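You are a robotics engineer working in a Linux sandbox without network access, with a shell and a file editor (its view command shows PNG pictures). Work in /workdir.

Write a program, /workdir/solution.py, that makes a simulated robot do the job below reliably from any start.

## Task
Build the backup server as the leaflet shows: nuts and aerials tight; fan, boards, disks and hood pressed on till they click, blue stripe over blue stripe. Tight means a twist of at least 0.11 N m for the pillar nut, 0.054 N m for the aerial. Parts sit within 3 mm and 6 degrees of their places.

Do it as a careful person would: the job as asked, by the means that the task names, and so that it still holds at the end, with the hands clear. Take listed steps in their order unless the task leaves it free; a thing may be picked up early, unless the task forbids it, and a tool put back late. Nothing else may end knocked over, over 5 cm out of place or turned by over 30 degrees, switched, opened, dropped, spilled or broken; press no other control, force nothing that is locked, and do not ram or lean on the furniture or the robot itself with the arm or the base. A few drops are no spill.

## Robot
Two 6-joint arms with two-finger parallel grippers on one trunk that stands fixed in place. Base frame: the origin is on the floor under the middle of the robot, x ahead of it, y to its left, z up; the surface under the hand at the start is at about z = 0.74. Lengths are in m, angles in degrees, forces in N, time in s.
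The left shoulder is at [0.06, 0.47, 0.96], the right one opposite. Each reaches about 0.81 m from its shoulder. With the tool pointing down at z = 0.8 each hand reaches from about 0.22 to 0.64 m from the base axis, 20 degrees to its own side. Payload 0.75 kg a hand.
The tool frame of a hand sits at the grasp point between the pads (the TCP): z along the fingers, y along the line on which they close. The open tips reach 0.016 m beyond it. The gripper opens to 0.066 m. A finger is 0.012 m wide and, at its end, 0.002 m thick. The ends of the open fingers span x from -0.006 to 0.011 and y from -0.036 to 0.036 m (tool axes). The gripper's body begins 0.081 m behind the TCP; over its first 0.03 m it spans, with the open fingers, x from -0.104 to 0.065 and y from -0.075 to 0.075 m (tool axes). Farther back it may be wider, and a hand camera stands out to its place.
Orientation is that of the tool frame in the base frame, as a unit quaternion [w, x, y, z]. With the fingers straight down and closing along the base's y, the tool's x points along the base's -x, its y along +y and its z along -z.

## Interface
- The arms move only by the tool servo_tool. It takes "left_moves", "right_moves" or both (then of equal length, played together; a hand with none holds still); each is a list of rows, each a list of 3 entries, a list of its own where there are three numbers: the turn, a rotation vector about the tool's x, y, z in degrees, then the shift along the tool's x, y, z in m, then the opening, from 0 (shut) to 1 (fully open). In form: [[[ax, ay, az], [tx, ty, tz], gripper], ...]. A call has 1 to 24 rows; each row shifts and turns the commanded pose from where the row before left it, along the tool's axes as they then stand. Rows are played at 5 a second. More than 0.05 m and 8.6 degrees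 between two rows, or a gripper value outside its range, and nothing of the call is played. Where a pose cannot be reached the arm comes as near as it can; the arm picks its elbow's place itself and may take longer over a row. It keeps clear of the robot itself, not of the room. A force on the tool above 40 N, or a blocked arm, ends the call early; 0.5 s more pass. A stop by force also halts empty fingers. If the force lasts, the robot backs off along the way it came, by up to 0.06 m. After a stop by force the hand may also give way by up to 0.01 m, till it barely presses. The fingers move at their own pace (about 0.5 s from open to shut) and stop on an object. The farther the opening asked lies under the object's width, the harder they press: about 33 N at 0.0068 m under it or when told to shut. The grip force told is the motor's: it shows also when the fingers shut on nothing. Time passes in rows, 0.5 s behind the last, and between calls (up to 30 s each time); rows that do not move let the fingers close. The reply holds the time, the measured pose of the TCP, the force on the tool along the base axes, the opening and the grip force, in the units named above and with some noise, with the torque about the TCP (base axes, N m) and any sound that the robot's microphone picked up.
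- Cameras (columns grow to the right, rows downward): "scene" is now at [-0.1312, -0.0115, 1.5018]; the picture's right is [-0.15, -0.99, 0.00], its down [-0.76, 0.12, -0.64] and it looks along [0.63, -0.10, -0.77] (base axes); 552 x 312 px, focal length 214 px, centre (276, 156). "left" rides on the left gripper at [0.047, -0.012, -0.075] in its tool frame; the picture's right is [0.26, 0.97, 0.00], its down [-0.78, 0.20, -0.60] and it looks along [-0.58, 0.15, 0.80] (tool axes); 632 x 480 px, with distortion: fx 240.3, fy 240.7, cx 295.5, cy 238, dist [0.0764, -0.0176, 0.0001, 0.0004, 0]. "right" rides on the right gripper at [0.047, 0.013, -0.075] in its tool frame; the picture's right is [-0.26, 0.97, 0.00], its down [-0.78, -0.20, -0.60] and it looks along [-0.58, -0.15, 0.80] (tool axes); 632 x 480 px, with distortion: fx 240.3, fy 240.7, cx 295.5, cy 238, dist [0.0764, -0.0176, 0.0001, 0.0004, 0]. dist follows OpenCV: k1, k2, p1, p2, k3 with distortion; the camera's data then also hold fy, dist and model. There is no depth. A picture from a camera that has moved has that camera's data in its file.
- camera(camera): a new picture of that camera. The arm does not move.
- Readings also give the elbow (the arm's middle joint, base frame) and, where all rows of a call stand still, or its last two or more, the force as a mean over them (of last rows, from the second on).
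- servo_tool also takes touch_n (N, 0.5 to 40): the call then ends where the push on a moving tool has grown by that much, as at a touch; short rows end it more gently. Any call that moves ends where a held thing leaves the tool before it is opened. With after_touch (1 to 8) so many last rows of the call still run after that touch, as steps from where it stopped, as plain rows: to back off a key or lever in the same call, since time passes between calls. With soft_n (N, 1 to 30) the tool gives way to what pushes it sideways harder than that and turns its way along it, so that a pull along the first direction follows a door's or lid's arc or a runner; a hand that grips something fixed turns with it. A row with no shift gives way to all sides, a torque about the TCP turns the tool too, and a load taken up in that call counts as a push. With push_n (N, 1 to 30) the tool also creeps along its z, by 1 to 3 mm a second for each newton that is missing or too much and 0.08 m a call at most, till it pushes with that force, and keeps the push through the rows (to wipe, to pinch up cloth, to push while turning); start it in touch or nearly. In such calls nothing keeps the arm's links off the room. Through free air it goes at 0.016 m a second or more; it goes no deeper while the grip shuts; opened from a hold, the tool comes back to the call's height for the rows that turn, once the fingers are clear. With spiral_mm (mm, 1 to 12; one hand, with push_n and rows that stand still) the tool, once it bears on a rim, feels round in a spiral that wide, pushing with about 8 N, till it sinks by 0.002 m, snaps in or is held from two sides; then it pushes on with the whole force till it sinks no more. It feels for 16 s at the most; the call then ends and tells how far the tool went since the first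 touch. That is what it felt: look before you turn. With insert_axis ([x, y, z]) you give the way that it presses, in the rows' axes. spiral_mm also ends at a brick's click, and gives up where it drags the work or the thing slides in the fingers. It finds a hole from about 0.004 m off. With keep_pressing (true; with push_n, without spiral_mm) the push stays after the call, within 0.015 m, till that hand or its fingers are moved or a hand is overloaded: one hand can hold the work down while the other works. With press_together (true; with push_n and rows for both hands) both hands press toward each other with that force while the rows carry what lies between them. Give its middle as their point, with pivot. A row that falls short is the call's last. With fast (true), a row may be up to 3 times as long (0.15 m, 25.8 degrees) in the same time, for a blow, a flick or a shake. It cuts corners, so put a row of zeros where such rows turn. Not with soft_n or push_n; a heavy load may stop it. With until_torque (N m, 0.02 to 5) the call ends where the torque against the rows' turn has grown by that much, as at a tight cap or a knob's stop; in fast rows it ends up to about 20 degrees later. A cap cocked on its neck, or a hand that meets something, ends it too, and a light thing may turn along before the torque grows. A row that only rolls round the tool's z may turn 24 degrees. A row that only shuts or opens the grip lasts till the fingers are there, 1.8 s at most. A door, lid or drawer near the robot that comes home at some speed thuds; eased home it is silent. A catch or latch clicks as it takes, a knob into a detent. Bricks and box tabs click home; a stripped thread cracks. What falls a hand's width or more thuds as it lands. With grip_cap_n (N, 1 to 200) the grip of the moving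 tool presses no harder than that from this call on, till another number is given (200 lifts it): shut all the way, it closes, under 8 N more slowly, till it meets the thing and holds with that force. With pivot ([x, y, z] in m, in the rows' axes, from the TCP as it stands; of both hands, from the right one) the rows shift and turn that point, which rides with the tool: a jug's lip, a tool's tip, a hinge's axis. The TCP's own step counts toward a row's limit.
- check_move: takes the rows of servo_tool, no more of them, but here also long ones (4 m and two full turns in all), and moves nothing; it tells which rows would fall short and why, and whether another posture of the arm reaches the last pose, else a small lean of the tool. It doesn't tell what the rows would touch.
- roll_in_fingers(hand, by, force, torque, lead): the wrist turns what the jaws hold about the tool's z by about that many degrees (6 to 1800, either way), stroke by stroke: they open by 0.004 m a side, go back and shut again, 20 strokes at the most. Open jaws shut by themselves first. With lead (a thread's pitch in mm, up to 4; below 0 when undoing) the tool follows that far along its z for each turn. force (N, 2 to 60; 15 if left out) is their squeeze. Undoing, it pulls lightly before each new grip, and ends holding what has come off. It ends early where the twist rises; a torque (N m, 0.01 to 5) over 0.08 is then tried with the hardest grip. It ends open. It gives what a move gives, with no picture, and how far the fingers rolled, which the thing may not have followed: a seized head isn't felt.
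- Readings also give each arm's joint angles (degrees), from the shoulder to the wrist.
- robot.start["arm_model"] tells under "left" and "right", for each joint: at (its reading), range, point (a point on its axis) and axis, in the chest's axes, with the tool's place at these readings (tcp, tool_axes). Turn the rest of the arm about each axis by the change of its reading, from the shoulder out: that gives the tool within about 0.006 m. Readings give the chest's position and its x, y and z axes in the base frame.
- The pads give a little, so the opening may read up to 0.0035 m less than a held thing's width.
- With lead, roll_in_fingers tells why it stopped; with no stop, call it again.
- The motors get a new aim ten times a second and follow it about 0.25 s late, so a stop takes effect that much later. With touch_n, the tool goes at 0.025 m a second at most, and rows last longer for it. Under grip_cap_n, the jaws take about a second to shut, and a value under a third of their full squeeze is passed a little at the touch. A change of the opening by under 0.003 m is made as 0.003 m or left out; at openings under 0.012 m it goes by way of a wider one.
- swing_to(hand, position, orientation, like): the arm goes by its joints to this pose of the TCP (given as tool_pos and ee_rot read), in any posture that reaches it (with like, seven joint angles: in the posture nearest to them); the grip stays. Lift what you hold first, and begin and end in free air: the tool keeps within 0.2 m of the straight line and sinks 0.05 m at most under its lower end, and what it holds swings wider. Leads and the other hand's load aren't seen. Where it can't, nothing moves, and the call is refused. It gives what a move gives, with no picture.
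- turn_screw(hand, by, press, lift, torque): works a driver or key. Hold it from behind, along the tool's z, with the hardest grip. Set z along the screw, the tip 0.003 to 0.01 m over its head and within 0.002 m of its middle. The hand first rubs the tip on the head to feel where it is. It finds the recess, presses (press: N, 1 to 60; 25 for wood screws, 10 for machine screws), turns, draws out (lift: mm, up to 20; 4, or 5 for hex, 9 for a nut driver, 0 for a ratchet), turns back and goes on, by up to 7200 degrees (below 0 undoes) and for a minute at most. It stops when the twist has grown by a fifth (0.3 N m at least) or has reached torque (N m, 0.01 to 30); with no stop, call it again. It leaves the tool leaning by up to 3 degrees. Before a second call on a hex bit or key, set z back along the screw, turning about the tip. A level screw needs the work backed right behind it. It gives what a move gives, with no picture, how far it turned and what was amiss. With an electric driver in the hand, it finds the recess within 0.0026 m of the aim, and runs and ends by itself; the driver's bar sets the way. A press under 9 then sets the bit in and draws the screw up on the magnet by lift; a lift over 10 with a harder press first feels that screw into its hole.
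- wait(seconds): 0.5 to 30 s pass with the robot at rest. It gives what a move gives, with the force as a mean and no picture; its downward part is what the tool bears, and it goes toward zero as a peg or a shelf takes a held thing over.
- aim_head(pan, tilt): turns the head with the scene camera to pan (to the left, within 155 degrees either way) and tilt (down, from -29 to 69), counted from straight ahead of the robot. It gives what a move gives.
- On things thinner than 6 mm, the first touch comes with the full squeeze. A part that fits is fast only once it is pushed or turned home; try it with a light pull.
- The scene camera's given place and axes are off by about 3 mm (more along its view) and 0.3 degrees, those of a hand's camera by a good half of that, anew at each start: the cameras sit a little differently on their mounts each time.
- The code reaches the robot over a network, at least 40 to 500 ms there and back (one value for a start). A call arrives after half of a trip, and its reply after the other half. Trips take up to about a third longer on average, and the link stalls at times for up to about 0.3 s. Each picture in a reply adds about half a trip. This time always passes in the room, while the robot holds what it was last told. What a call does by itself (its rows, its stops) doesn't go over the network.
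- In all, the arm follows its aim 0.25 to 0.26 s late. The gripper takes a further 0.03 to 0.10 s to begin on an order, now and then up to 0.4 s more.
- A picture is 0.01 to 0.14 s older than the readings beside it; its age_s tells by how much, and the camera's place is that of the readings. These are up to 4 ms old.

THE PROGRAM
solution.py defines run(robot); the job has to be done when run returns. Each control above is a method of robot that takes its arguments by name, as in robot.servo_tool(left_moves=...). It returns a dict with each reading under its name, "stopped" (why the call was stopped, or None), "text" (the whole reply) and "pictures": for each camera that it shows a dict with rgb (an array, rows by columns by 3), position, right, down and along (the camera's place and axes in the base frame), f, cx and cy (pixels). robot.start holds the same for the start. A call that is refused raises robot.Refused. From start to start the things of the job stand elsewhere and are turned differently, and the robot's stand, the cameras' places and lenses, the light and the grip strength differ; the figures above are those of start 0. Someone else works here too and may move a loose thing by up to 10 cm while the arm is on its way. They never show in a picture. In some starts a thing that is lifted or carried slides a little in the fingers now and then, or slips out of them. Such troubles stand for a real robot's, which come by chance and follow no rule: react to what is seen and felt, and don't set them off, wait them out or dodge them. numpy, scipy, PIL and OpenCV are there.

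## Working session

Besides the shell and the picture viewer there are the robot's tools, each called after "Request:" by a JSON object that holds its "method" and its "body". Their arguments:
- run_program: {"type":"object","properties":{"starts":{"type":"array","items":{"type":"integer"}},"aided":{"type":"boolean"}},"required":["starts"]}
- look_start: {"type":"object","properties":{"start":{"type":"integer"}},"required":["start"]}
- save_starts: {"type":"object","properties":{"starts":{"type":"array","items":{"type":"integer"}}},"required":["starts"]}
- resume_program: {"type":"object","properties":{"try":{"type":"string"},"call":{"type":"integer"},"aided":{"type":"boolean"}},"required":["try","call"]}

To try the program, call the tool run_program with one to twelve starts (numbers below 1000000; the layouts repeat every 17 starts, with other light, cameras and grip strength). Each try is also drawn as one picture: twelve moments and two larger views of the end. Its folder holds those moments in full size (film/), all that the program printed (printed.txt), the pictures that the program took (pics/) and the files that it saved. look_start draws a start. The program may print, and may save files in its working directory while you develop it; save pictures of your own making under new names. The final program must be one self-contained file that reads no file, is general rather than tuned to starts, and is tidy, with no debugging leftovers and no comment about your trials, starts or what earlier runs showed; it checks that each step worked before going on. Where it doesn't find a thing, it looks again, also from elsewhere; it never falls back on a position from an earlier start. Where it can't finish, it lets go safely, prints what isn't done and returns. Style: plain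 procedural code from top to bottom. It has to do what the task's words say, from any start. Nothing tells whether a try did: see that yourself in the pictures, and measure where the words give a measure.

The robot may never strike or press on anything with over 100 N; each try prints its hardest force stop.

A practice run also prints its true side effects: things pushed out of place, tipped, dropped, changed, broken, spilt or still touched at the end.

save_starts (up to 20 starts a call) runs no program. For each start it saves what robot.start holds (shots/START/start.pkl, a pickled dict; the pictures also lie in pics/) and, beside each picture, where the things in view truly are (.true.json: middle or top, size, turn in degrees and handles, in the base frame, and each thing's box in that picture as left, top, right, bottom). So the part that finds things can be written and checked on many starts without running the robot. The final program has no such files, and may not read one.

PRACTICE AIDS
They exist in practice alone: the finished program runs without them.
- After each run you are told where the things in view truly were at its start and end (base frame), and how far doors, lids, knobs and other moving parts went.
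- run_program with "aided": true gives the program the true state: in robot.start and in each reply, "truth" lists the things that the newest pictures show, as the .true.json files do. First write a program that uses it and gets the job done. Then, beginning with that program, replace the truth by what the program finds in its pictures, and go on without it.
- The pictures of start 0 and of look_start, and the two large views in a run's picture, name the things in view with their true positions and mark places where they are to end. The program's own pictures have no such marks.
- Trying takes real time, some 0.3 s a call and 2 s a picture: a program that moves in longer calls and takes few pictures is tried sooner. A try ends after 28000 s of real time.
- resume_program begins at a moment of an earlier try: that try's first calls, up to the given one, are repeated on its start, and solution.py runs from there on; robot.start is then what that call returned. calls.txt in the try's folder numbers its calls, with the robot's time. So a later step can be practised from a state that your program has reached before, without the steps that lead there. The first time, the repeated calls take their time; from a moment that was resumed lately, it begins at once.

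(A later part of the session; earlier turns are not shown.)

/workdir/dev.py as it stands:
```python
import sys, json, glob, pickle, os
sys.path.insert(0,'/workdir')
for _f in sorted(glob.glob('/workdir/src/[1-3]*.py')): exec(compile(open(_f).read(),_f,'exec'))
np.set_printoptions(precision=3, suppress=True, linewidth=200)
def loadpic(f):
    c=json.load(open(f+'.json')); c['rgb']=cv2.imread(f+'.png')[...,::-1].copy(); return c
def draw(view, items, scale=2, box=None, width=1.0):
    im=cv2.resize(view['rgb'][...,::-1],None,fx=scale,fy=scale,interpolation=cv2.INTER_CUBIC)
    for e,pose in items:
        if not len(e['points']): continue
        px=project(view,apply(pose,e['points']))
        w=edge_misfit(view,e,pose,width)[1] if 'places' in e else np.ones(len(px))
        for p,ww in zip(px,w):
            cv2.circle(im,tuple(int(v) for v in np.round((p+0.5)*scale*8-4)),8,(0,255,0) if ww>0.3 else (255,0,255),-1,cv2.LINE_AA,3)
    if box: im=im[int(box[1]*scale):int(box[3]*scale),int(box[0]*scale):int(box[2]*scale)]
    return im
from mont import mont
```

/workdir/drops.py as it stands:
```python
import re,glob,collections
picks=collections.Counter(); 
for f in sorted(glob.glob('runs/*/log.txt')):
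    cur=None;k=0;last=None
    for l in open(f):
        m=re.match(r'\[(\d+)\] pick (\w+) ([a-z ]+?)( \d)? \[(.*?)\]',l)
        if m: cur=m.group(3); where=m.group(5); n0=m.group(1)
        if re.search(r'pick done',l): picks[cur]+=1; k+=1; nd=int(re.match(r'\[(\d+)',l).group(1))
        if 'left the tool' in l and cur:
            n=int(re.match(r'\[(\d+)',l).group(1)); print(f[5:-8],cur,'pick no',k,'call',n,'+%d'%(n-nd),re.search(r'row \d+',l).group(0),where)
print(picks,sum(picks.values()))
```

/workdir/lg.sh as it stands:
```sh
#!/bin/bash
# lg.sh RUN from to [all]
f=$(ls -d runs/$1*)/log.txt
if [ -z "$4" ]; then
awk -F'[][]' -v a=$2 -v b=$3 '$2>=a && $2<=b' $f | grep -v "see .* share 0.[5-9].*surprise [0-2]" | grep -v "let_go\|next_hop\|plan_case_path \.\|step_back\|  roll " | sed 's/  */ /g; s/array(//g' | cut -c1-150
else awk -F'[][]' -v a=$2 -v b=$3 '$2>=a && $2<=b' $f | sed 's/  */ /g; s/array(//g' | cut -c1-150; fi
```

```bash
cd /workdir; cat src/50_grips.py; cat exp/fitlog.py exp/r1.py; cat t5.py t18.py
```

```text
# ---------------------------------------------------------------- ways to hold the parts

LEANS = (0, -8, 8, -16, 16, -24, 24, -32, 32, -40, 40)


def pinch(point, axis, width, depth, leans=LEANS, cost=0.0, play=5, fits=32, tip=TIP):
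    """Grips at a point of a part (mm) that close along an axis and lean about it, the tips `depth` beyond the point.

    With a lean of up to `fits` degrees, a grip also serves to fit the part.
    """
    grips = []
    for lean in leans:
        for side in SIDES:
            along = turn(axis, lean * DEG) @ (X if axis is Z else -Z)
            pads = frame(np.array([np.cross(side * axis, along), side * axis, along]).T, np.array(point) * MM)
            reach = depth - 4 * abs(np.sin(lean * DEG)) * (fits > 0)
            grips.append(dict(pads=pads, pose=pads @ frame(p=reach * MM * Z - tip), width=width * MM, lean=lean,
                              opening=min(width + 2 * play, 66) * MM, cost=cost, fits=abs(lean) <= fits and axis is not Z))
    return grips


GRIPS = {
    "processor": [grip for axis in (X, Y) for grip in pinch((0, 0, 2.5), axis, 38, 2.2, LEANS[:7])],
    "heat sink": (pinch((0, 0, 14), X, 46.2, 8) + pinch((0, 0, 18), X, 46.2, 4, cost=0.3, play=3)
                  + pinch((0, 0, 23), Y, 51, 6, LEANS[:7], cost=0.8, fits=-1)),
    "fan": [grip for axis in (X, Y) for grip in pinch((0, 0, 7), axis, 46, 4.5)],
    "nut": (pinch((0, 0, 29), Y, 14.8, 5.5, (0,), fits=0, tip=TIP * Z)
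            + pinch((0, 0, 28), Y, 14.8, 4, (-38, -44, -52, -67, -82, -97, -112, -127), fits=0)
            + pinch((0, 0, 28), Y, 14.8, 3, (-33, -44, -82, -120, -131), cost=0.3, play=11, fits=0)
            + pinch((0, 0, 28), Y, 14.8, 3, (-60, -82, -104), cost=0.3, play=2.5, fits=0)
            + pinch((0, 0, 14), Y, 9, 3, (-67, -82, -97), cost=0.3, play=4, fits=0)
            + pinch((0, 0, 12), Y, 9, 1, (-37, -52, -112, -127), cost=0.6, play=8, fits=0)
            + pinch((0, 0, 17), Z, 33.6, 2.5, (0,), cost=0.5, play=4, fits=0)
            + pinch((0, 0, 17), Z, 33.6, 0.5, (-45, -25, 25, 45), cost=0.8, fits=0)),
    "wireless card": pinch((0, 0, 25), Y, 4, 9, play=4),
    "memory": pinch((0, 0, 24), X, 4, 9, play=3.5),
    "disk": pinch((0, 0, 60), X, 10, 10, play=4),
    "hood": [grip for x in (0, -20, 20) for grip in pinch((x, 0, 96), Y, 14, 8, LEANS + (-48, 48), abs(x) / 50, fits=48)],
    "aerial": (pinch((0, 0, 16), Y, 13.6, 7, (0,), play=9, fits=0, tip=TIP * Z)
               + pinch((0, 0, 14), Y, 13.6, 6, (-20, -30, -40, -50), cost=0.3, play=7, fits=50)
               + pinch((0, 0, 55), Y, 10, 2.5, (-45, -68, -92, -115), fits=0)),
    "peg holder": pinch((-87, 0, 19), Y, 24, 2.5, LEANS[:5], play=4),
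    "case": (pinch((45, 0, 21.5), X, 15.8, 7, play=4) + pinch((13, 0, 16.5), X, 9.56, 3, cost=0.3)
             + pinch((77, 0, 23.5), X, 15.8, 6, cost=0.7, play=3.5) + pinch((-79, 0, 16.5), X, 9.56, 3, cost=1.5, play=3.5)
             + [grip for y in (-68.6, 68.6) for grip in pinch((0, y, 17.5), Y, 2, 4, cost=1.5, play=4)]
             + pinch((0, 0, 106.4), Y, 14, 8)),
}
WEIGHTS = {"hood": 2.0, "heat sink": 0.5, "disk": 0.8}
# How far the hand must be able to go straight up from a part on its seat (mm).
HEADROOM = {"hood": 50, "disk": 22, "aerial": 60}


def spins(count):
    return spin(Z, np.arange(count) * 2 * np.pi / count)


def stances(name):
    """The poses that a part may be taken to have when it is gripped, and what each costs.

    A rod looks the same when it is spun, and a lying one swings into line between the closing pads.
    """
    pose = pose_of(name)
    if kind_of(name) not in RODS or holder_of(name):
        return pose[None], np.zeros(1)
    if abs(pose[2, 2]) > 0.9:
        return pose @ spins(24), np.zeros(24)
    pose = pose @ spin(Z, np.arctan2(pose[2, 1], pose[2, 0]) + np.pi)
    head = shift(*apply(pose, 0.65 * shape_of(name)["high"] * Z))
    roll, skew = np.array([(roll, skew) for roll in (0, -11, 11, -22, 22) for skew in (0, -12, 12, -24, 24, -36, 36)]).T
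    return head @ spin(Z, skew * DEG) @ inverse(head) @ pose @ spin(Z, roll * DEG), np.abs(roll) / 40 + np.abs(skew) / 40


def picking_costs(name):
    """The stances of a part where it is now, and the cost of each grip on each."""
    poses, extra = stances(name)
    if holder_of(name):
        return poses, np.array([[[0 if held_by(hand) == name and ARMS[hand]["grip"] is grip else np.inf
                                  for grip in GRIPS[kind_of(name)]] for hand in HANDS]])
    costs = grip_costs(name, poses) + extra[:, None, None]
    for i, grip in enumerate(GRIPS[kind_of(name)] if kind_of(name) in RODS else ()):
        fingers = np.einsum("sij,bj->sbi", inverse(pose_of(name)) @ poses @ grip["pose"], hand_points(grip["opening"]))
        beside = norm((inverse(pose_of(name)) @ poses @ grip["pads"])[:, :2, 3]) > 7 * MM
        costs[beside | (shape_gaps(shape_of(name), fingers[..., :3], 1).min(1) < 2 * MM), :, i] = np.inf
    return poses, costs


def hand_points(width):
    return hand_balls(width) * (1, 1, 1, 0) + (0, 0, 0, 1)


def seat_of(name):
    """Where a part belongs; where what takes it is not in place yet, where it will belong."""
    base, seat = SEATS[name]
    return (pose_of(base) if base == "case" or in_place(base) else seat_of(base)) @ seat


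def seat_turns(name):
    """The turns about its own axis with which a part fits its seat."""
    return spins({"heat sink": 2, "fan": 4, "nut": 24, "aerial": 24}.get(kind_of(name), 1))


def ease(hand, tools):
    """What it costs a hand to work at these poses: more when it leans or is near a limit, and endless beyond."""
    room = joint_room(readings_for(hand, tools))
    give = norm(within_reach(hand, tools)[..., :3, 2] - tools[..., :3, 2]) / DEG
    return np.where(room > 0, 0.9 * (1 - tools[..., 2, 2] ** 2) + 0.4 * np.maximum(1 - room / (12 * DEG), 0) ** 2 + 0.4 * give, np.inf)


def grip_costs(name, poses, wanted=True, headroom=10):
    """The cost of each grip of each hand on a part at each of these poses; endless where it is not to be had."""
    grips = GRIPS[kind_of(name)]
    tools = poses[:, None] @ np.array([grip["pose"] for grip in grips])
    costs = np.stack([np.maximum(ease(hand, tools), ease(hand, above(tools, headroom * MM))) for hand in HANDS], 1)
    costs += [grip["cost"] for grip in grips] + np.where(wanted, 0, np.inf)
    for i, grip in enumerate(grips):
        balls = hand_balls(grip["opening"])
        live = np.flatnonzero(np.isfinite(costs[:, :, i]).any(1))
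        lowest = (tools[live, i, 2, :3] @ balls[:, :3].T - balls[:, 3]).min(1, initial=1) + tools[live, i, 2, 3]
        costs[live[lowest < TABLE_Z - 1.5 * MM], :, i] = np.inf
        live = live[lowest >= TABLE_Z - 1.5 * MM]
        gaps = clearance(tools[live, i], balls, [name], table=False, enough=4 * MM)
        costs[live, :, i] += np.where(gaps > -1 * MM, 0.5 * (1 - gaps / (4 * MM)) ** 2, np.inf)[:, None]
    return costs


def unblocked(name):
    """For each grip on a thing, whether what rides on the thing leaves room for it."""
    return np.array([clearance(pose_of(name) @ grip["pose"], hand_balls(grip["opening"]), table=False) > -1.5 * MM
                     for grip in GRIPS[kind_of(name)]])


def fitting_costs(name):
    kind = kind_of(name)
    return grip_costs(name, seat_of(name) @ seat_turns(name), [grip["fits"] for grip in GRIPS[kind]], HEADROOM.get(kind, 10))


# ---------------------------------------------------------------- planning a part's way to its seat

def room_map(but, overhang=0.0):
    """For each cell of the table, how far it is from the edges and from all things but these."""
    taken = np.any([covered(name, 0) for name in THINGS if name in NODES and not any(rides_on(name, b) for b in but)], axis=0)
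    return np.minimum(SESSION["bare"] + overhang * (SESSION["bare"] > 0), distance_from(taken) - CELL / 2)


def footprint_room(name, poses, room):
    """The least value of a map of the table under a thing, at each of these poses."""
    shape = shape_of(name)
    steps = [np.linspace(low, high, 2 + int((high - low) / 0.022)) for low, high in zip(shape["low"], shape["high"])]
    steps[2] = steps[2][:1] if poses[..., 2, 2].min(initial=1) > 0.99 else steps[2]
    least = np.full(poses.shape[:-2], np.inf)
    for point in np.stack(np.meshgrid(*steps), -1).reshape(-1, 3):
        cell = np.clip(np.round((poses[..., :2, :3] @ point + poses[..., :2, 3] - CELLS[0, 0]) / CELL), 0, np.array(room.shape) - 1)
        least = np.minimum(least, room[cell[..., 0].astype(int), cell[..., 1].astype(int)])
    return least


def resting_places(name, room):
    """Free places for a part, as poses by spot and by turn, and what each costs."""
    rests = [np.eye(4)] + ([LYING["nut"]] if kind_of(name) == "nut" else [])
    spots = CELLS[::4, ::4][room[::4, ::4] > 0.012]
    spots = spots[np.argsort(-np.minimum(footprint_room(name, frame(p=np.c_[spots, 0 * spots[:, 0]])[:, None] @ spins(8), room).max(1), 0.05)
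                             + 0.1 * np.abs(spots[:, 1]))]
    chosen = []
    for spot in spots:
        if all(norm(spot - taken) > 0.02 + 0.1 * abs(spot[1]) for taken in chosen) and len(chosen) < 70:
            chosen.append(spot)
    poses = np.array([shift(*spot, TABLE_Z) @ spins(24) @ rest for spot in chosen for rest in rests])
    gaps = footprint_room(name, poses, room)
    return poses, np.where(gaps > 0.008, 1 + 0.5 * np.maximum(1 - gaps / 0.03, 0) ** 2, np.inf)


def next_hop(name, fitting, room=None):
    """The first hop of the best way to the seat: the part's stance, the hand, the grip and where to leave it.

    That last is None where this grip serves to fit the part. With `room` given, the part is left within it in any case.
    """
    grips, fitting = GRIPS[kind_of(name)], fitting.min(0)
    starts, now = picking_costs(name)
    direct = togo = fitting + (0 if room is None else np.inf)
    if (now + togo).min() > 1.3 and kind_of(name) not in EDGE_ON:
        poses, tolls = resting_places(name, room_map([name]) if room is None else room)
        tolls += norm(poses[..., :2, 3] - pose_of(name)[:2, 3])
        spins_freely = (kind_of(name) in RODS) & (poses[:, :, 2, 2] > 0.9)
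        wanted = np.isfinite(tolls).reshape(-1, 1, 1) & ([grip["cost"] == 0 or grip["fits"] for grip in grips] | np.isfinite(now).any((0, 1)))
        costs = grip_costs(name, poses.reshape(-1, 4, 4), wanted).reshape(*tolls.shape, *fitting.shape)
        togo = fitting
        for _ in range(4):
            onward = np.minimum((costs + togo).min((2, 3)), np.inf if room is None else 9)
            onward = np.where(spins_freely, onward.min(1, keepdims=True), onward)
            via = (costs + (onward + tolls)[..., None, None]).reshape(-1, *fitting.shape)
            togo = np.minimum(fitting, via.min(0))
        togo = np.minimum(direct, via.min(0))
    if not np.isfinite((now + togo).min()):
        raise OutOfReach("no grip leads the " + name + " to its seat")
    stance, hand, grip = np.unravel_index((now + togo).argmin(), now.shape)
    target = None if togo[hand, grip] == direct[hand, grip] else poses.reshape(-1, 4, 4)[via[:, hand, grip].argmin()]
    return starts[stance], HANDS[hand], grips[grip], target
def rel(n,seat): t=off_seat(n,seat); return np.round(np.r_[t[:3]/MM,t[3:]/DEG],1)
def inhand(h): return tw(NODES[held_by(h)]['pose']@ARMS[h]['grip']['pose']) if held_by(h) else None
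_roll=roll
def roll(h,angle,*a):
    r=_roll(h,angle,*a); log('     roll %.0f twist %.2f w %.1f'%(angle/DEG,twist_on(h),ARMS[h]['width']/MM)); return r
_push=push_down
def push_down(h,seat,height,force,*a):
    r=_push(h,seat,height,force,*a); n=held_by(h); log('     push to %.1f %dN ->'%(height/MM,force),rel(n,SEATS[n][1])[:3],np.round(r[3:]/DEG,1),state(h)); return r
_watch=watch
def watch(h):
    n=held_by(h); a=rel(n,SEATS[n][1]); _watch(h); log('   WATCH',n,a,'->',rel(n,SEATS[n][1]))
_wrap('square_up',lambda h:inhand(h)); _wrap('start_thread',lambda h,s:state(h)); _wrap('take_again',lambda h,n,*a:(state(h),np.round(between(h,n)[:3,3]/MM,1),truth(n)))
_wrap('line_up',lambda h,*a:inhand(h)); [_wrap(k,lambda n,v:n in NODES and (NODES[n]['parent'],np.round(pose_of(n)[:3,3]/MM),np.round(pose_of(n)[2,2],2),truth(n))) for k in ('find_small','find_large')]; _wrap('lose');  _wrap('set_down'); _wrap('step_back')
_wrap('draw_case',lambda p:(tw(inverse(pose_of('case'))@p[-1]),truth('case')))
_look=look
def look(h,*n):
    v=_look(h,*n); k=held_by(h)
    if k=='case': T=pose_of(k); log('     carrying',np.round(np.r_[T[:3,3]/MM,heading(T)/DEG,T[2,:2]/DEG],1),inhand(h),'load %.1f'%ARMS[h]['load'],state(h),truth(k))
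    elif k: log('     held',k,inhand(h),truth(k))
    return v
_move=move; MOVES=[]
def move(h,stops,pace=0.03,free=True):
    import inspect
    q0=ARMS[h]['joints'].copy(); sl=ARMS[h]['slack'].copy(); _move(h,stops,pace,free); a=ARMS[h]
    e=jacobian(h,stops[-1])[:3]@(a['joints']-stops[-1])
    with open('moves.pkl','ab') as f: pickle.dump(dict(n=_N[0],hand=h,start=([q0]+stops)[-2],q0=q0,goal=stops[-1],aim=a['aim'].copy(),got=a['joints'].copy(),slack=sl,load=a['load'],wrench=on_part(h,stops[-1],a['load']*Z),held=held_by(h),free=free,pace=pace,by=inspect.stack()[1].function),f)
_build_in=build_in
def build_in(n):
    t=time.time(); c=_N[0]; r=_build_in(n); log('BUILT',n,r,'calls',_N[0]-c,'real %.0f'%(time.time()-t),truth(n)); save('done '+n); return r
_print=print
_SET=[0]; MAXSET=[8]
class Abort(BaseException): pass
def print(*a):
    log('PRINT',*a); _print('[%d]'%_N[0],*a)
    if isinstance(a[-1],Exception) and not isinstance(a[-1],Trouble):
        import traceback; log('CRASH',traceback.format_exc()); _print('CRASH',traceback.format_exc()[-600:])
    if str(a[0]).startswith('Setback'):
        _SET[0]+=1; save('setback%d'%_SET[0])
        if _SET[0]>=MAXSET[0]: raise Abort('too many setbacks')
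def say(*a): print(*a)
_wake=wake_arms
def wake_arms(r): _wake(Spy(r))
_survey=first_survey
def first_survey(): _survey(); save('survey')
_run=run
def run(r):
    try: _run(r)
    except Abort as e: _print('ABORT',e)
_close=close_on
def close_on(h,n,g):
    try: _close(h,n,g)
    except Trouble: log('   MISSED',n,'wanted %.1f'%(g['width']/MM),_W[0]); raise
_W=[None]; _sw=set_width
def set_width(h,w):
    _sw(h,w)
    if w==0: _W[0]=state(h)
def run(robot):
    import os
    run_,ck,name=RES
    load(robot,'/workdir/runs/%s/ck_%s.pkl'%(run_,ck)); MAXSET[0]=4
    try:
        step_back(); build_in(name)
    except Abort as e: _print('ABORT',e)
import sys,glob,pickle
from full import *
from rp import picfile
from sv import loadpic
np.set_printoptions(precision=1,suppress=True,linewidth=200)
def state(run,ck):
    n,d,a,s,c=pickle.load(open(glob.glob('runs/'+run+'*')[0]+'/ck_%s.pkl'%ck,'rb')); NODES.clear(); NODES.update(n); DOUBT[:]=d; ARMS.update(a); SESSION.update(s)
    b=SESSION['bare']; SESSION['near']=0.14+0.003*np.flatnonzero((b>0).any(1))[0]; return c
def view_at(run,c):
    f=picfile(run,c); h=f.split('_')[-1].split('.')[0]
    v=make_view(loadpic(f.replace('.png',''))); v.update(hand=h,width=ARMS[h]['width'],joints=joints_for(h,v['told']@inverse(MOUNTS[h]))); return recall(v)
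if __name__=='__main__':
  for run,ck,name in (('047_start51','setback1','case'),('047_start51','setback2','case'),('047_start54','setback2','case'),('047_start54','setback6','hood')):
    c=state(run,ck); v=view_at(run,c); f=fit_thing(v,name); print(run,c,name,'%.2f'%f['share'],len(f['edges']['points']),f['twist']/np.r_[[MM]*3,[DEG]*3],np.sqrt(np.diag(np.linalg.inv(f['told']+f['trust'])))/np.r_[[MM]*3,[DEG]*3])
    if name=='case':
        notice(v,'case'); f=fit_thing(v,'hood',slip('right' if holder_of('hood')=='right' else 'left',1.5,2)); print('   hood','%.2f'%f['share'],len(f['edges']['points']),f['twist']/np.r_[[MM]*3,[DEG]*3])
from t5 import *
def survey_views(run):
    d=glob.glob('runs/'+run+'*')[0]; C=[int(l.split()[0].strip(':.')) for l in open(d+'/calls.txt') if 'camera' in l]
    c=state(run,'survey'); return [view_at(run,k) for k in C if k<=c]
def flip_scores(V,name='hood'):
    B=beliefs(); P=pose_of(name); out=[]
    for v in V:
        row=['%.1f'%shown(v,name)]
        for t in (0,180):
            lay(name,P@spin(Z,t*DEG),np.eye(4),2,2); f=fit_thing(recall(v),name); row.append('%.2f/%d'%(f['share'],len(f['edges']['points'])) if f else '-'); believe(*B)
        out.append(' '.join(row))
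    return out
if __name__=='__main__':
    for run in sys.argv[1:]:
        V=survey_views(run); print(run,' | '.join(flip_scores(V)))
```

```bash
cd /workdir; cat mock.py | head -120; cat ed.py; ./lg.sh 068_start170 640 900 | head -90
```

```text
exec(open('/workdir/dev.py').read())
for _f in sorted(glob.glob('/workdir/src/[4-9]*.py')): exec(compile(open(_f).read(),_f,'exec'))
import time, copy
exec(open('t_plan.py').read().split("def picture")[1].split("def simulate")[0].join(["def picture",""]))
GRIP0={k:[g['cost'] for g in v] for k,v in GRIPS.items()}
ST={}
def lead(h,j,w): return np.zeros(6)
def yielding(h,j,w): ST['force']=-w[2]; return np.zeros(6)
def hold_still(h): pass
def aim_anew(h,a): ST['calls']+=1
def ctx():
    import inspect
    return '/'.join(f.function for f in inspect.stack()[2:7][::-1] if f.function not in('send','move','glide','g'))
def play(hand,rows,aim):
    ST['calls']+=(len(rows)+23)//24; ST['rows']+=len(rows); a=ARMS[hand]; T=tool_pose(hand,a['aim']); P=[]
    for r in rows: T=T@from_twist(np.r_[r[1],np.array(r[0])*DEG]); P.append(T)
    Q=joints_for(hand,np.array(P)); Q[:,5]=np.clip(Q[:,5],-3.2,3.2); room=joint_room(Q).min()
    if room<-3*DEG: ST['warn'].append('limit %.0f j%d %s %s'%(room/DEG,np.minimum(Q-JOINT_LOW,JOINT_HIGH-Q).min(0).argmin()+1,ST['name'],ctx()))
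    if a['opening']>0: a['width']=a['opening']*FULL_WIDTH
    c=ctx(); free=any(w in c for w in('travel','park'))
    gap=clearance(true_poses(hand,Q),moving_balls(hand) if free else hand_balls(a['width']),[hand]+([ST.get('pick')] if a['opening']==0 and not held_by(hand) else []))
    if gap.min()<-1.5*MM and not(free and gap[0]<0): ST['warn'].append('gap %.1f %s %s'%(gap.min()/MM,ST['name'],c))
    a['aim']=aim; a['joints']=aim.copy(); stand_at(hand,a['joints'])
    if ST.pop('force',0)>13: SESSION['heard']='snap'
def close_on(h,n,g): ST['pick']=n; ARMS[h]['width']=g['width']-1.2*MM; set_width(h,0); ST['grips']+=1
def look(h,*n): ST['calls']+=1; ST['looks']+=1
def look_round(*a): pass
def notice(*a,**k): return None
def twist_on(h): return 0.06*np.sign(ARMS[h]['joints'][5]+2.6) if ST['grips']<8 else 0.25*np.sign(ARMS[h]['joints'][5]+2.6)*(ARMS[h]['opening']==0)
def first_survey(): pass
def wake_arms(r): pass
def print(*a,**k):
    import traceback
    ST['out'].append('{'+' '.join(map(str,a))+'}'+('/'.join(f.name for f in traceback.extract_tb(a[-1].__traceback__)[-5:]) if isinstance(a[-1],Exception) else ''))
_pick,_put,_slide,_fit,_enter=pick,put,draw_case,fit,enter
def pick(h,n,s,g):
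    ST['out'].append('%s:%s%d%s'%(n[:4],h[0],g['lean'],'@%d'%(g['pads'][0,3]*1000) if n=='case' else '')); _pick(h,n,s,g)
def put(h,T): ST['ex'].append((held_by(h),T,(255,0,255))); ST['out'].append('v'); _put(h,T)
def draw_case(p):
    r=_slide(p); T=pose_of('case'); ST['ex'].append(('case',T,(0,160,0))); ST['out'].append('->%.2f,%.2f,%d'%(*T[:2,3],heading(T)/DEG)); return r
_mr=make_room
def make_room(n): ST['out'].append('ROOM%.1f'%picking_costs(n)[1].min()); _mr(n); ST['out'].append('>%.1f'%picking_costs(n)[1].min())
def fit(n): ST['name']=n; _fit(n)
def enter(h,s,*a):
    ST['grips']=0
    if WATCH:
        line_up(h,s,(ENTRIES[kind_of(held_by(h))]+3)*MM,True)
        if kind_of(held_by(h)) in EDGE_ON: square_up(h)
    r=_enter(h,s,*a)
    return r
_pd=push_down
def push_down(h,seat,height,force,*a):
    n=held_by(h)
    if kind_of(n) in RODS:
        aside=norm((inverse(SEATS[n][1])@seat)[:2,3]); height=max(height,(6.9 if aside>1.5*MM else 3.9)*MM)
    return _pd(h,seat,height,force,*a)
def feel_for_stud(h,seat,lap): hover(h,seat,0.011); return seat
_side=side_view
def side_view(h):
    r=_side(h)
    if r is None: ST['out'].append('NOWATCH')
    return r
WATCH=os.environ.get('WATCH')
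class R: Refused=KeyboardInterrupt
def loadw(s):
    n,d,S=pickle.load(open(f'/tmp/world{s}.pkl','rb')); NODES.clear(); NODES.update(n); DOUBT[:]=d; SESSION.update(S,robot=R,heard='',astray=set(),dim=set(),origins={},misses=[])
    for k,v in GRIPS.items():
        for g,c in zip(v,GRIP0[k]): g['cost']=c
    for h in HANDS:
        q=joints_for(h,frame(DOWN,(0.28,SHOULDERS[h][1],1.04))); ARMS[h]=dict(opening=1.0,load=0.0,slack=np.zeros((2,6)),drift=np.zeros(6),joints=q,aim=q,width=0.066); stand_at(h,q)
def simulate(s):
    loadw(s); base=pickle.dumps(NODES); ST.update(calls=0,rows=0,looks=0,warn=[],out=[],ex=[],name='',grips=0); t0=time.time()
    run(R)
    sys.stdout.write('%d %s | calls %d rows %d est %.0fs cpu %.0f\n'%(s,' '.join(ST['out']).replace('wire:l0 memo:l0 memo:l0 disk:l0 disk:l0','cards').replace('{The server is built.}','OK'),ST['calls'],ST['rows'],ST['calls']*0.8+ST['rows']*0.2,time.time()-t0))
    for w in list(dict.fromkeys(ST['warn']))[:6]: sys.stdout.write('      '+w+'\n')
    sys.stdout.flush(); NODES.clear(); NODES.update(pickle.loads(base)); return picture(ST['ex'],str(s))
if __name__=='__main__':
    for s in map(int,sys.argv[1:]): cv2.imwrite(f'/tmp/plan{s}.png',simulate(s))
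def edit(p,*pairs):
    import glob
    p=glob.glob('/workdir/src/'+p+'*')[0] if not p.startswith('/') else p
    s=open(p).read()
    for o,n in pairs:
        assert o in s,o
        s=s.replace(o,n)
    open(p,'w').write(s)
def cut(p,a,b,new):
    import glob
    p=glob.glob('/workdir/src/'+p+'*')[0] if not p.startswith('/') else p
    s=open(p).read(); i=s.index(a); j=s.index(b,i) if b else len(s)
    open(p,'w').write(s[:i]+new+s[j:])
[640] pick done 11s ('F [ 0.4 -0.7 3.1] T [ 0.05 0.11 -0.05] w 2.8 sq 33', [ 0.7, 0. , 0.2, -0. , -0. , 0. ]))
[642] held memory 2 [ 0.7 0. 0.2 -0. -0. 0. ] true [0.362, 0.153, 0.799] yaw -86.0 tilt 2 est-true [-4. 2. -1.]
[642] line_up left [13 0 12 0 0] 0.0101 False
[647] held memory 2 [ 0.7 0. 0.2 -0. -0. 0. ] true [0.3, 0.039, 0.806] yaw 178.0 tilt 1 est-true [-3. 1. -1.]
[649] held memory 2 [ 0.7 0. 0.2 -0. -0. 0. ] true [0.302, 0.036, 0.781] yaw 178.0 tilt 0 est-true [-3. 1. -1.]
[652] line_up done 18s [ 0.7 0. 0.2 -0. -0. 0. ]
[653] push to 3.6 2N -> [-0.7 -0.6 5. ] [-0. 0.1 -0. ] F [-0.9 1.9 5.3] T [0.09 0.04 0. ] w 2.8 sq 33
[654] push to 0.0 3N -> [-0.4 -0.9 3.9] [ 0.2 -0.1 0.3] F [-3.7 5.7 10.9] T [ 0. 0.03 -0.03] w 2.8 sq 33
[655] push to 0.0 3N -> [-0.5 -0.8 3.9] [ 0. -0.1 0.2] F [-4.7 8.9 9.9] T [-0.12 0.07 0.08] w 2.8 sq 33
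[656] push to 0.0 3N -> [-0.5 -0.5 2.6] [ 0.1 0.2 -0.1] F [ 0.4 0.8 10.9] T [ 0.11 0.02 -0.01] w 2.8 sq 33
[657] push to 0.0 9N -> [-0.5 -0.5 2.2] [ 0.1 -0. 0.1] F [-0.5 0.9 12.4] T [ 0.1 0.14 -0.08] w 2.8 sq 33
[658] <servo_tool> None ['heard: snap']
[658] push to 0.0 14N -> [-0.2 -0.6 -1.5] [-0. -0.1 0.1] F [-0.7 0.7 13.7] T [-0.28 -0.01 -0.01] w 2.8 sq 33
[662] BUILT memory 2 True calls 32 real 47 true [0.301, 0.037, 0.767] yaw 178.0 tilt 0 est-true [-2. 1. 1.]
[662] CHECKPOINT done memory 2 call 662
[662] pick left disk 1 [471 209 753 -85 0] lean 0 w 10 at [ 0. 0. 60.]
[667] see card holder True share 0.36 n 263 surprise 1.0 [-0.8 0.1 -0.5 0.1 0.2 -0.3]
[667] see card holder False share 0.35 n 284 surprise 0.7 [-0.1 0.1 -0.3 0.1 0.2 -0. ]
[667] see disk 1 True share 0.48 n 147 surprise 1.2 [-0.5 0. -0.1 -0.4 -0.2 -0.3]
[669] see card holder True share 0.36 n 249 surprise 0.6 [-0. 0.1 -0.3 0.1 0.1 -0. ]
[669] see card holder False share 0.37 n 248 surprise 0.4 [-0. -0. -0.2 0. 0.1 -0. ]
[669] see disk 1 True share 0.41 n 161 surprise 1.2 [-0.5 -0.2 -0.1 -0.1 0.3 -0. ]
[671] pick done 8s ('F [ 3.1 -0.3 7.3] T [ 0.13 0.26 -0.04] w 8.8 sq 33', [ 0.3, 0. , -0.3, 0. , -0.2, -0. ]))
[673] held disk 1 [ 0.3 0. -0.3 0. -0.2 -0. ] true [0.475, 0.205, 0.818] yaw -86.0 tilt 1 est-true [-4. 3. -0.]
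[673] line_up left [45 0 12 0 0] 0.020100000000000003 False
[677] held disk 1 [ 0.3 0. -0.3 0. -0.2 -0. ] true [0.27, 0.04, 0.836] yaw 178.0 tilt 1 est-true [-2. 0. -0.]
[679] held disk 1 [ 0.3 0. -0.3 0. -0.2 -0. ] true [0.269, 0.038, 0.811] yaw 178.0 tilt 1 est-true [-3. 0. -1.]
[680] line_up done 10s [ 0.3 0. -0.3 0. -0.2 -0. ]
[681] push to 13.6 0N -> [ 0.2 -0.4 13.1] [-0.2 0. -0.1] F [ 0.5 -0.9 0.8] T [0.04 0.1 0.03] w 8.6 sq 32
[682] push to 8.1 3N -> [ 0. -1. 5.4] [-0.3 -0.1 0.1] F [-0.4 -1.4 2.8] T [ 0.05 0. -0.02] w 8.6 sq 33
[683] push to 0.4 3N -> [ 0.1 -0.4 -0.3] [-0.1 -0. -0. ] F [ 1.6 -2.5 8. ] T [ 0.18 -0.05 -0.04] w 8.6 sq 33
[684] push to 0.0 9N -> [ 0.2 -0.7 -0.4] [-0.1 -0. 0. ] F [ 1.1 -2.1 8.7] T [0.13 0.09 0. ] w 8.6 sq 33
[685] <servo_tool> None ['heard: snap']
[685] push to 0.0 14N -> [ 0. -0.2 -1.3] [ 0. 0. -0.1] F [ 2. -3.4 17.4] T [0.3 0.11 0.01] w 8.6 sq 33
[689] BUILT disk 1 True calls 27 real 33 true [0.269, 0.038, 0.787] yaw 178.0 tilt 0 est-true [-2. 1. 1.]
[689] CHECKPOINT done disk 1 call 689
[689] pick left disk 2 [475 165 753 -85 0] lean 0 w 10 at [ 0. 0. 60.]
[694] see disk 2 True share 0.45 n 160 surprise 1.2 [ 0. -0.2 -0.1 -0.5 -0.9 -0.3]
[696] see disk 2 True share 0.40 n 159 surprise 0.9 [-0.1 -0. -0.1 -0.1 0.1 -0.1]
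[699] pick done 8s ('F [ 5.4 -3.4 0.1] T [ 0.1 0.14 -0.01] w 8.6 sq 34', [-0. , -0. , -0.6, 0. , -0.1, -0. ]))
[701] held disk 2 [-0. -0. -0.6 0. -0.1 -0. ] true [0.481, 0.162, 0.819] yaw -86.0 tilt 1 est-true [-6. 3. -1.]
[701] line_up left [77 0 12 0 0] 0.020100000000000003 False
[705] held disk 2 [-0. -0. -0.6 0. -0.1 -0. ] true [0.238, 0.039, 0.836] yaw 178.0 tilt 0 est-true [-3. 1. -1.]
[707] held disk 2 [-0. -0. -0.6 0. -0.1 -0. ] true [0.238, 0.039, 0.812] yaw 178.0 tilt 0 est-true [-3. 0. -1.]
[708] line_up done 9s [-0. -0. -0.6 0. -0.1 -0. ]
[709] push to 13.6 0N -> [ 0.1 0.8 14.7] [ 0.1 0.1 -0.1] F [ 0.1 -0.8 4.4] T [-0.02 0.06 0.07] w 8.6 sq 33
[710] push to 9.7 3N -> [-0.4 -3.1 10.3] [-0.1 0.1 0.2] F [0.4 1.8 8.3] T [-0.02 0.08 -0.09] w 8.6 sq 33
[711] push to 5.3 3N -> [-1. -4.5 9.1] [-0.7 -0.1 0.1] F [-3.8 14.6 13.4] T [-0.12 0.06 -0.08] w 8.6 sq 32
[714] square_up left
[725] square_up done 16s [-0. -0. -2.1 0. -0.1 -0. ]
[725] line_up left [77 0 12 0 0] 0.020100000000000003 True
[729] held disk 2 [-0. -0. -2.1 0. -0.1 -0. ] true [0.238, 0.039, 0.837] yaw 178.0 tilt 0 est-true [-4. -0. 0.]
[737] WATCH disk 2 [-0.1 0.5 49.4 0.2 0.1 -0.2] -> [ 2. -1.8 46. -0.6 -0.7 0.2]
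[739] held disk 2 [-0.8 -0. -1.5 0.8 0.3 -0.4] true [0.238, 0.04, 0.81] yaw 177.0 tilt 1 est-true [-4. -0. -0.]
[740] line_up done 25s [-0.8 -0. -1.5 0.8 0.3 -0.4]
[741] push to 13.6 0N -> [ 0.9 0.1 14.4] [ 0. -0.1 0. ] F [-0.5 1.3 5. ] T [0.01 0.08 0.01] w 8.6 sq 34
[742] push to 9.4 3N -> [ 0.6 -3.9 10.3] [-0.9 -0.2 0.1] F [-1.9 8.4 11.3] T [-0.05 0.1 0. ] w 8.8 sq 33
[743] push to 5.3 3N -> [ 0.3 -5.8 6.9] [-1. -0.2 0.1] F [-1.9 8.8 13.1] T [0.02 0.17 0. ] w 8.6 sq 32
[745] square_up left
[755] square_up done 15s [-0.8 -0. -2.9 0.8 0.3 -0.4]
[755] line_up left [77 0 12 0 0] 0.020100000000000003 True
[759] held disk 2 [-0.8 -0. -2.9 0.8 0.3 -0.4] true [0.239, 0.041, 0.837] yaw 177.0 tilt 1 est-true [-4. -1. -1.]
[767] WATCH disk 2 [-0.6 -1.2 48.8 -0.1 0. -0. ] -> [ 0.1 -3.5 46.8 -1.4 0.1 0. ]
[769] held disk 2 [-1.1 -0.1 -2.9 0.7 1.2 -0.5] true [0.239, 0.039, 0.811] yaw 177.0 tilt 1 est-true [-4. -0. -0.]
[770] line_up done 24s [-1.1 -0.1 -2.9 0.7 1.2 -0.5]
[771] push to 13.6 0N -> [ 0.3 0.4 15. ] [ 0. 0.2 -0.3] F [-1.8 0.3 4. ] T [0.21 0.03 0. ] w 8.6 sq 33
[772] push to 10.0 3N -> [ 1. -0.4 7.3] [-0.1 -0.1 -0.1] F [ 1.2 -2.9 1. ] T [ 0. 0.05 -0.04] w 8.6 sq 33
[773] push to 2.3 3N -> [0.7 0. 0.3] [-0.2 -0.1 -0.1] F [-0.7 -0.1 3.7] T [0.05 0.09 0.01] w 8.6 sq 34
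[774] <servo_tool> None ['heard: snap']
[774] push to 0.0 9N -> [ 0.8 0.1 -0.7] [ 0.1 -0. -0.1] F [-1.3 -0.7 12.4] T [-0.1 -0.02 0.01] w 8.6 sq 33
[778] BUILT disk 2 True calls 89 real 129 true [0.237, 0.04, 0.787] yaw 177.0 tilt 0 est-true [-3. -0. 0.]
[778] CHECKPOINT done disk 2 call 778
[778] pick right hood [ 460 -216 740 178 0] lean 0 w 14 at [ 0. 0. 96.]
[786] see hood True share 0.34 n 549 surprise 1.2 [-0. 0.5 0.1 0.4 0. 0. ]
[786] see hood False share 0.34 n 547 surprise 0.3 [-0. 0.1 0. 0. 0. 0. ]
[788] see hood True share 0.35 n 530 surprise 1.3 [ 0.5 0.1 0. -0. -0.1 0. ]
[788] see hood False share 0.35 n 529 surprise 0.3 [ 0.1 0. -0. -0. -0. 0. ]
[792] pick done 14s ('F [-2.3 -2.2 1.4] T [-0.16 0.17 0.14] w 15.6 sq 33', [-1.1, -0. , 0.3, -0. , -0.3, 0. ]))
[794] see hood False share 0.20 n 492 surprise 1.5 [-1.2 -0.2 0.3 0. 0.3 -0.2]
[794] see hood False share 0.21 n 493 surprise 0.8 [-2.1 0.4 0.9 0.3 0.2 -0.2]
[794] held hood [-1.1 -0. 0.3 -0. -0.3 0. ] true [0.461, -0.218, 0.822] yaw -2.0 tilt 0 est-true [-2. 3. -1.]
[794] line_up right [ 0 0 10 0 0] 0.013900000000000001 False
[797] see hood False share 0.25 n 494 surprise 1.6 [-1.1 -0.3 0.1 -0. 0.2 -0.2]
[797] see hood False share 0.25 n 493 surprise 1.3 [-1.1 -0.3 0.1 -0. 0.2 -0.2]
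[797] held hood [-1.1 -0. 0.3 -0. -0.3 0. ] true [0.312, 0.037, 0.844] yaw -3.0 tilt 0 est-true [-4. 0. -1.]
[802] see case True share 0.47 n 242 surprise 2.1 [ 0.4 3.2 1.6 0.5 -0.1 -0.2]
[802] see case False share 0.48 n 245 surprise 0.3 [-0. 0.1 0. 0.1 -0. 0. ]
[805] WATCH hood [ 3.2 0.2 40.7 0.3 -0.1 -0.3] -> [ 2.3 1.9 38.8 1.3 0.2 -0.3]
[807] see hood False share 0.24 n 493 surprise 2.5 [-1.2 -0.9 -1.1 -0.4 -0.1 -0.1]
[807] see hood False share 0.24 n 492 surprise 1.8 [-1.3 -0.9 -1.1 -0.4 -0.1 -0.1]
```

```bash
cd /workdir; ./lg.sh 068_start171 655 700 | head -70; sed -n '676,686p' runs/068_start171/calls.txt | cut -c1-220
```

```text
[655] see card holder True share 0.49 n 231 surprise 0.8 [-0.3 0.1 -0.3 0.2 0.2 -0.2]
[655] see card holder False share 0.48 n 239 surprise 0.6 [-0. 0.1 -0.2 0.1 0.2 -0. ]
[657] see card holder True share 0.43 n 276 surprise 0.8 [-0. 0.1 -0.2 0.1 0.2 -0. ]
[657] see card holder False share 0.44 n 273 surprise 0.6 [-0. 0. -0.1 0.1 0.1 -0. ]
[657] see disk 1 True share 0.47 n 154 surprise 2.0 [-0.2 0.3 -0.3 0.3 -0.1 0.1]
[660] pick done 7s ('F [-2.9 0.8 0.1] T [-0.07 -0.03 0.05] w 8.8 sq 31', [-0.9, -0. , -1.1, 0. , -0.2, 0. ]))
[662] held disk 1 [-0.9 -0. -1.1 0. -0.2 0. ] true [0.577, 0.248, 0.818] yaw -95.0 tilt 1 est-true [ 3. 2. -1.]
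[662] line_up left [45 0 12 0 0] 0.020100000000000003 False
[666] held disk 1 [-0.9 -0. -1.1 0. -0.2 0. ] true [0.333, 0.116, 0.839] yaw 93.0 tilt 0 est-true [ 2. 0. -1.]
[668] held disk 1 [-0.9 -0. -1.1 0. -0.2 0. ] true [0.332, 0.116, 0.812] yaw 93.0 tilt 1 est-true [ 1. -0. -1.]
[669] line_up done 11s [-0.9 -0. -1.1 0. -0.2 0. ]
[670] push to 13.6 0N -> [-0.2 0.1 14.1] [-0. -0. -0.2] F [-0.1 -0.6 4.3] T [ 0.06 -0.14 0.01] w 8.8 sq 31
[671] push to 9.1 3N -> [-1.1 1.4 12.8] [ 0.2 0.1 -0.1] F [-3.8 2. 8.4] T [ 0.05 -0.26 -0.07] w 8.8 sq 31
[674] push to 13.6 0N -> [ 0.7 -1.2 15.1] [-0.1 -0.2 0. ] F [-1.6 1.8 4.8] T [ 0.11 -0.12 0.06] w 8.8 sq 31
[675] push to 10.1 3N -> [-0.7 -0.5 13. ] [-0.1 0.2 0. ] F [-3.2 1.8 8.6] T [ 0.02 -0.24 0.05] w 8.8 sq 31
[676] push to 8.0 3N -> [-0.7 0. 9.7] [-0. 0.1 0.2] F [-3. -0.3 8. ] T [ 0.09 -0.22 -0.01] w 8.8 sq 31
[677] push to 4.7 3N -> [-0.7 3.5 5.5] [ 0.3 -0.1 -0.3] F [-5.3 3. 6.9] T [-0.02 -0.19 0.08] w 8.8 sq 31
[680] square_up left
[683] <servo_tool> stopped in row 9 (left hand): the held thing left the tool; the commanded pose is now the measured one ['stopped in row 9 (left han
[684] lose disk 1
[684] PRINT Setback with the disk 1: the disk 1 is not where it was
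[684] CHECKPOINT setback2 call 684
676 1203.2 s servo_tool
677 1205.3 s servo_tool
678 1206.9 s servo_tool
679 1208.2 s servo_tool
680 1209.5 s servo_tool
681 1216.5 s servo_tool
682 1222.0 s servo_tool
683 1224.4 s servo_tool
684 1225.3 s swing_to
685 1226.5 s servo_tool
686 1228.0 s servo_tool
```

```bash
cd /workdir; python3 drops.py 2>&1 | tail -60 | cut -c1-200
```

```text
042_start0 nut pick no 16 call 711 +89 row 4 271 272 740 180   0
042_start2 case pick no 4 call 111 +11 row 8 602  52 740   0   0
042_start3 heat sink pick no 8 call 247 +3 row 4 320 403 740 180   0
043_start2 case pick no 5 call 178 +7 row 5 562  53 740  -1   0
043_start5 case pick no 3 call 80 +3 row 4 574 -16 740 -62   0
045_start1 heat sink pick no 6 call 196 +3 row 4 332 365 740   0   0
045_start5 case pick no 3 call 78 +3 row 8 574 -23 740 -66   0
048_start57 processor pick no 5 call 115 +1 row 5 224 -20 761 -94   0
050_start63 nut pick no 9 call 294 +1 row 6  271  111  740 -120    0
050_start63 aerial pick no 23 call 845 +17 row 9  316 -144  755  -55    0
054_start79 nut pick no 8 call 291 +3 row 6 226 209 744 -27  81
054_start80 disk pick no 14 call 536 +1 row 8 504 368 753 -78   0
057_start77 hood pick no 17 call 684 +3 row 6  473 -176  740  175    0
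057_start87 processor pick no 5 call 144 +3 row 8 358 -26 761 -88   0
057_start88 hood pick no 18 call 764 +1 row 6  545 -183  740   -4    0
057_start89 nut pick no 6 call 170 +3 row 5 299  -5 740  90   0
058_start107 case pick no 3 call 95 +3 row 8 572 -22 740 -66   0
058_start108 nut pick no 3 call 93 +1 row 8 305  25 744 -98  81
058_start90 case pick no 3 call 100 +5 row 8 571 -20 740 -65   0
058_start90 processor pick no 5 call 179 +3 row 6  419 -109  761  -96    0
058_start96 hood pick no 16 call 620 +3 row 4  482 -187  740   -1    0
060_start132 nut pick no 2 call 63 +1 row 8 437  46 744 175  82
060_start132 hood pick no 18 call 721 +1 row 8  520 -131  740    6    0
060_start134 hood pick no 15 call 836 +3 row 4  550 -192  740    5    0
060_start142 processor pick no 5 call 144 +3 row 18 224 -20 761 -94   0
063_start145 memory pick no 14 call 1168 +598 row 19 336 240 754 -97   0
063_start146 nut pick no 6 call 162 +3 row 5  205 -226  744  114   80
063_start147 nut pick no 9 call 345 +1 row 6 226 209 744 -28  80
063_start148 hood pick no 16 call 653 +1 row 6 473 -68 740   7   0
063_start153 processor pick no 6 call 177 +4 row 7 441 -79 740  45   0
064_start153 processor pick no 1 call 244 +1 row 3 363   4 760 -30  15
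065_start141 nut pick no 1 call 388 +1 row 8 388   3 775   3 114
067_start157 heat sink pick no 5 call 132 +1 row 8 319 390 740   0   0
067_start157 heat sink pick no 6 call 173 +1 row 8  315  390  740 -179    0
068_start169 nut pick no 9 call 317 +1 row 5  260   99  740 -135    0
068_start171 heat sink pick no 1 call 51 +8 row 6 392  10 740  85   0
068_start171 disk pick no 16 call 683 +23 row 9 581 249 753 -95   0
068_start174 hood pick no 15 call 645 +1 row 8  541 -124  740    0    0
068_start175 case pick no 3 call 101 +5 row 9 571 -20 740 -65   0
068_start177 heat sink pick no 1 call 44 +4 row 16  339   58  740 -141    0
068_start177 nut pick no 7 call 360 +1 row 8  413 -335  744  138   82
Counter({'nut': 454, 'aerial': 294, 'case': 258, 'heat sink': 192, 'disk': 192, 'memory': 178, 'fan': 169, 'processor': 152, 'hood': 100, 'wireless card': 91, 'peg holder': 4}) 2084
```

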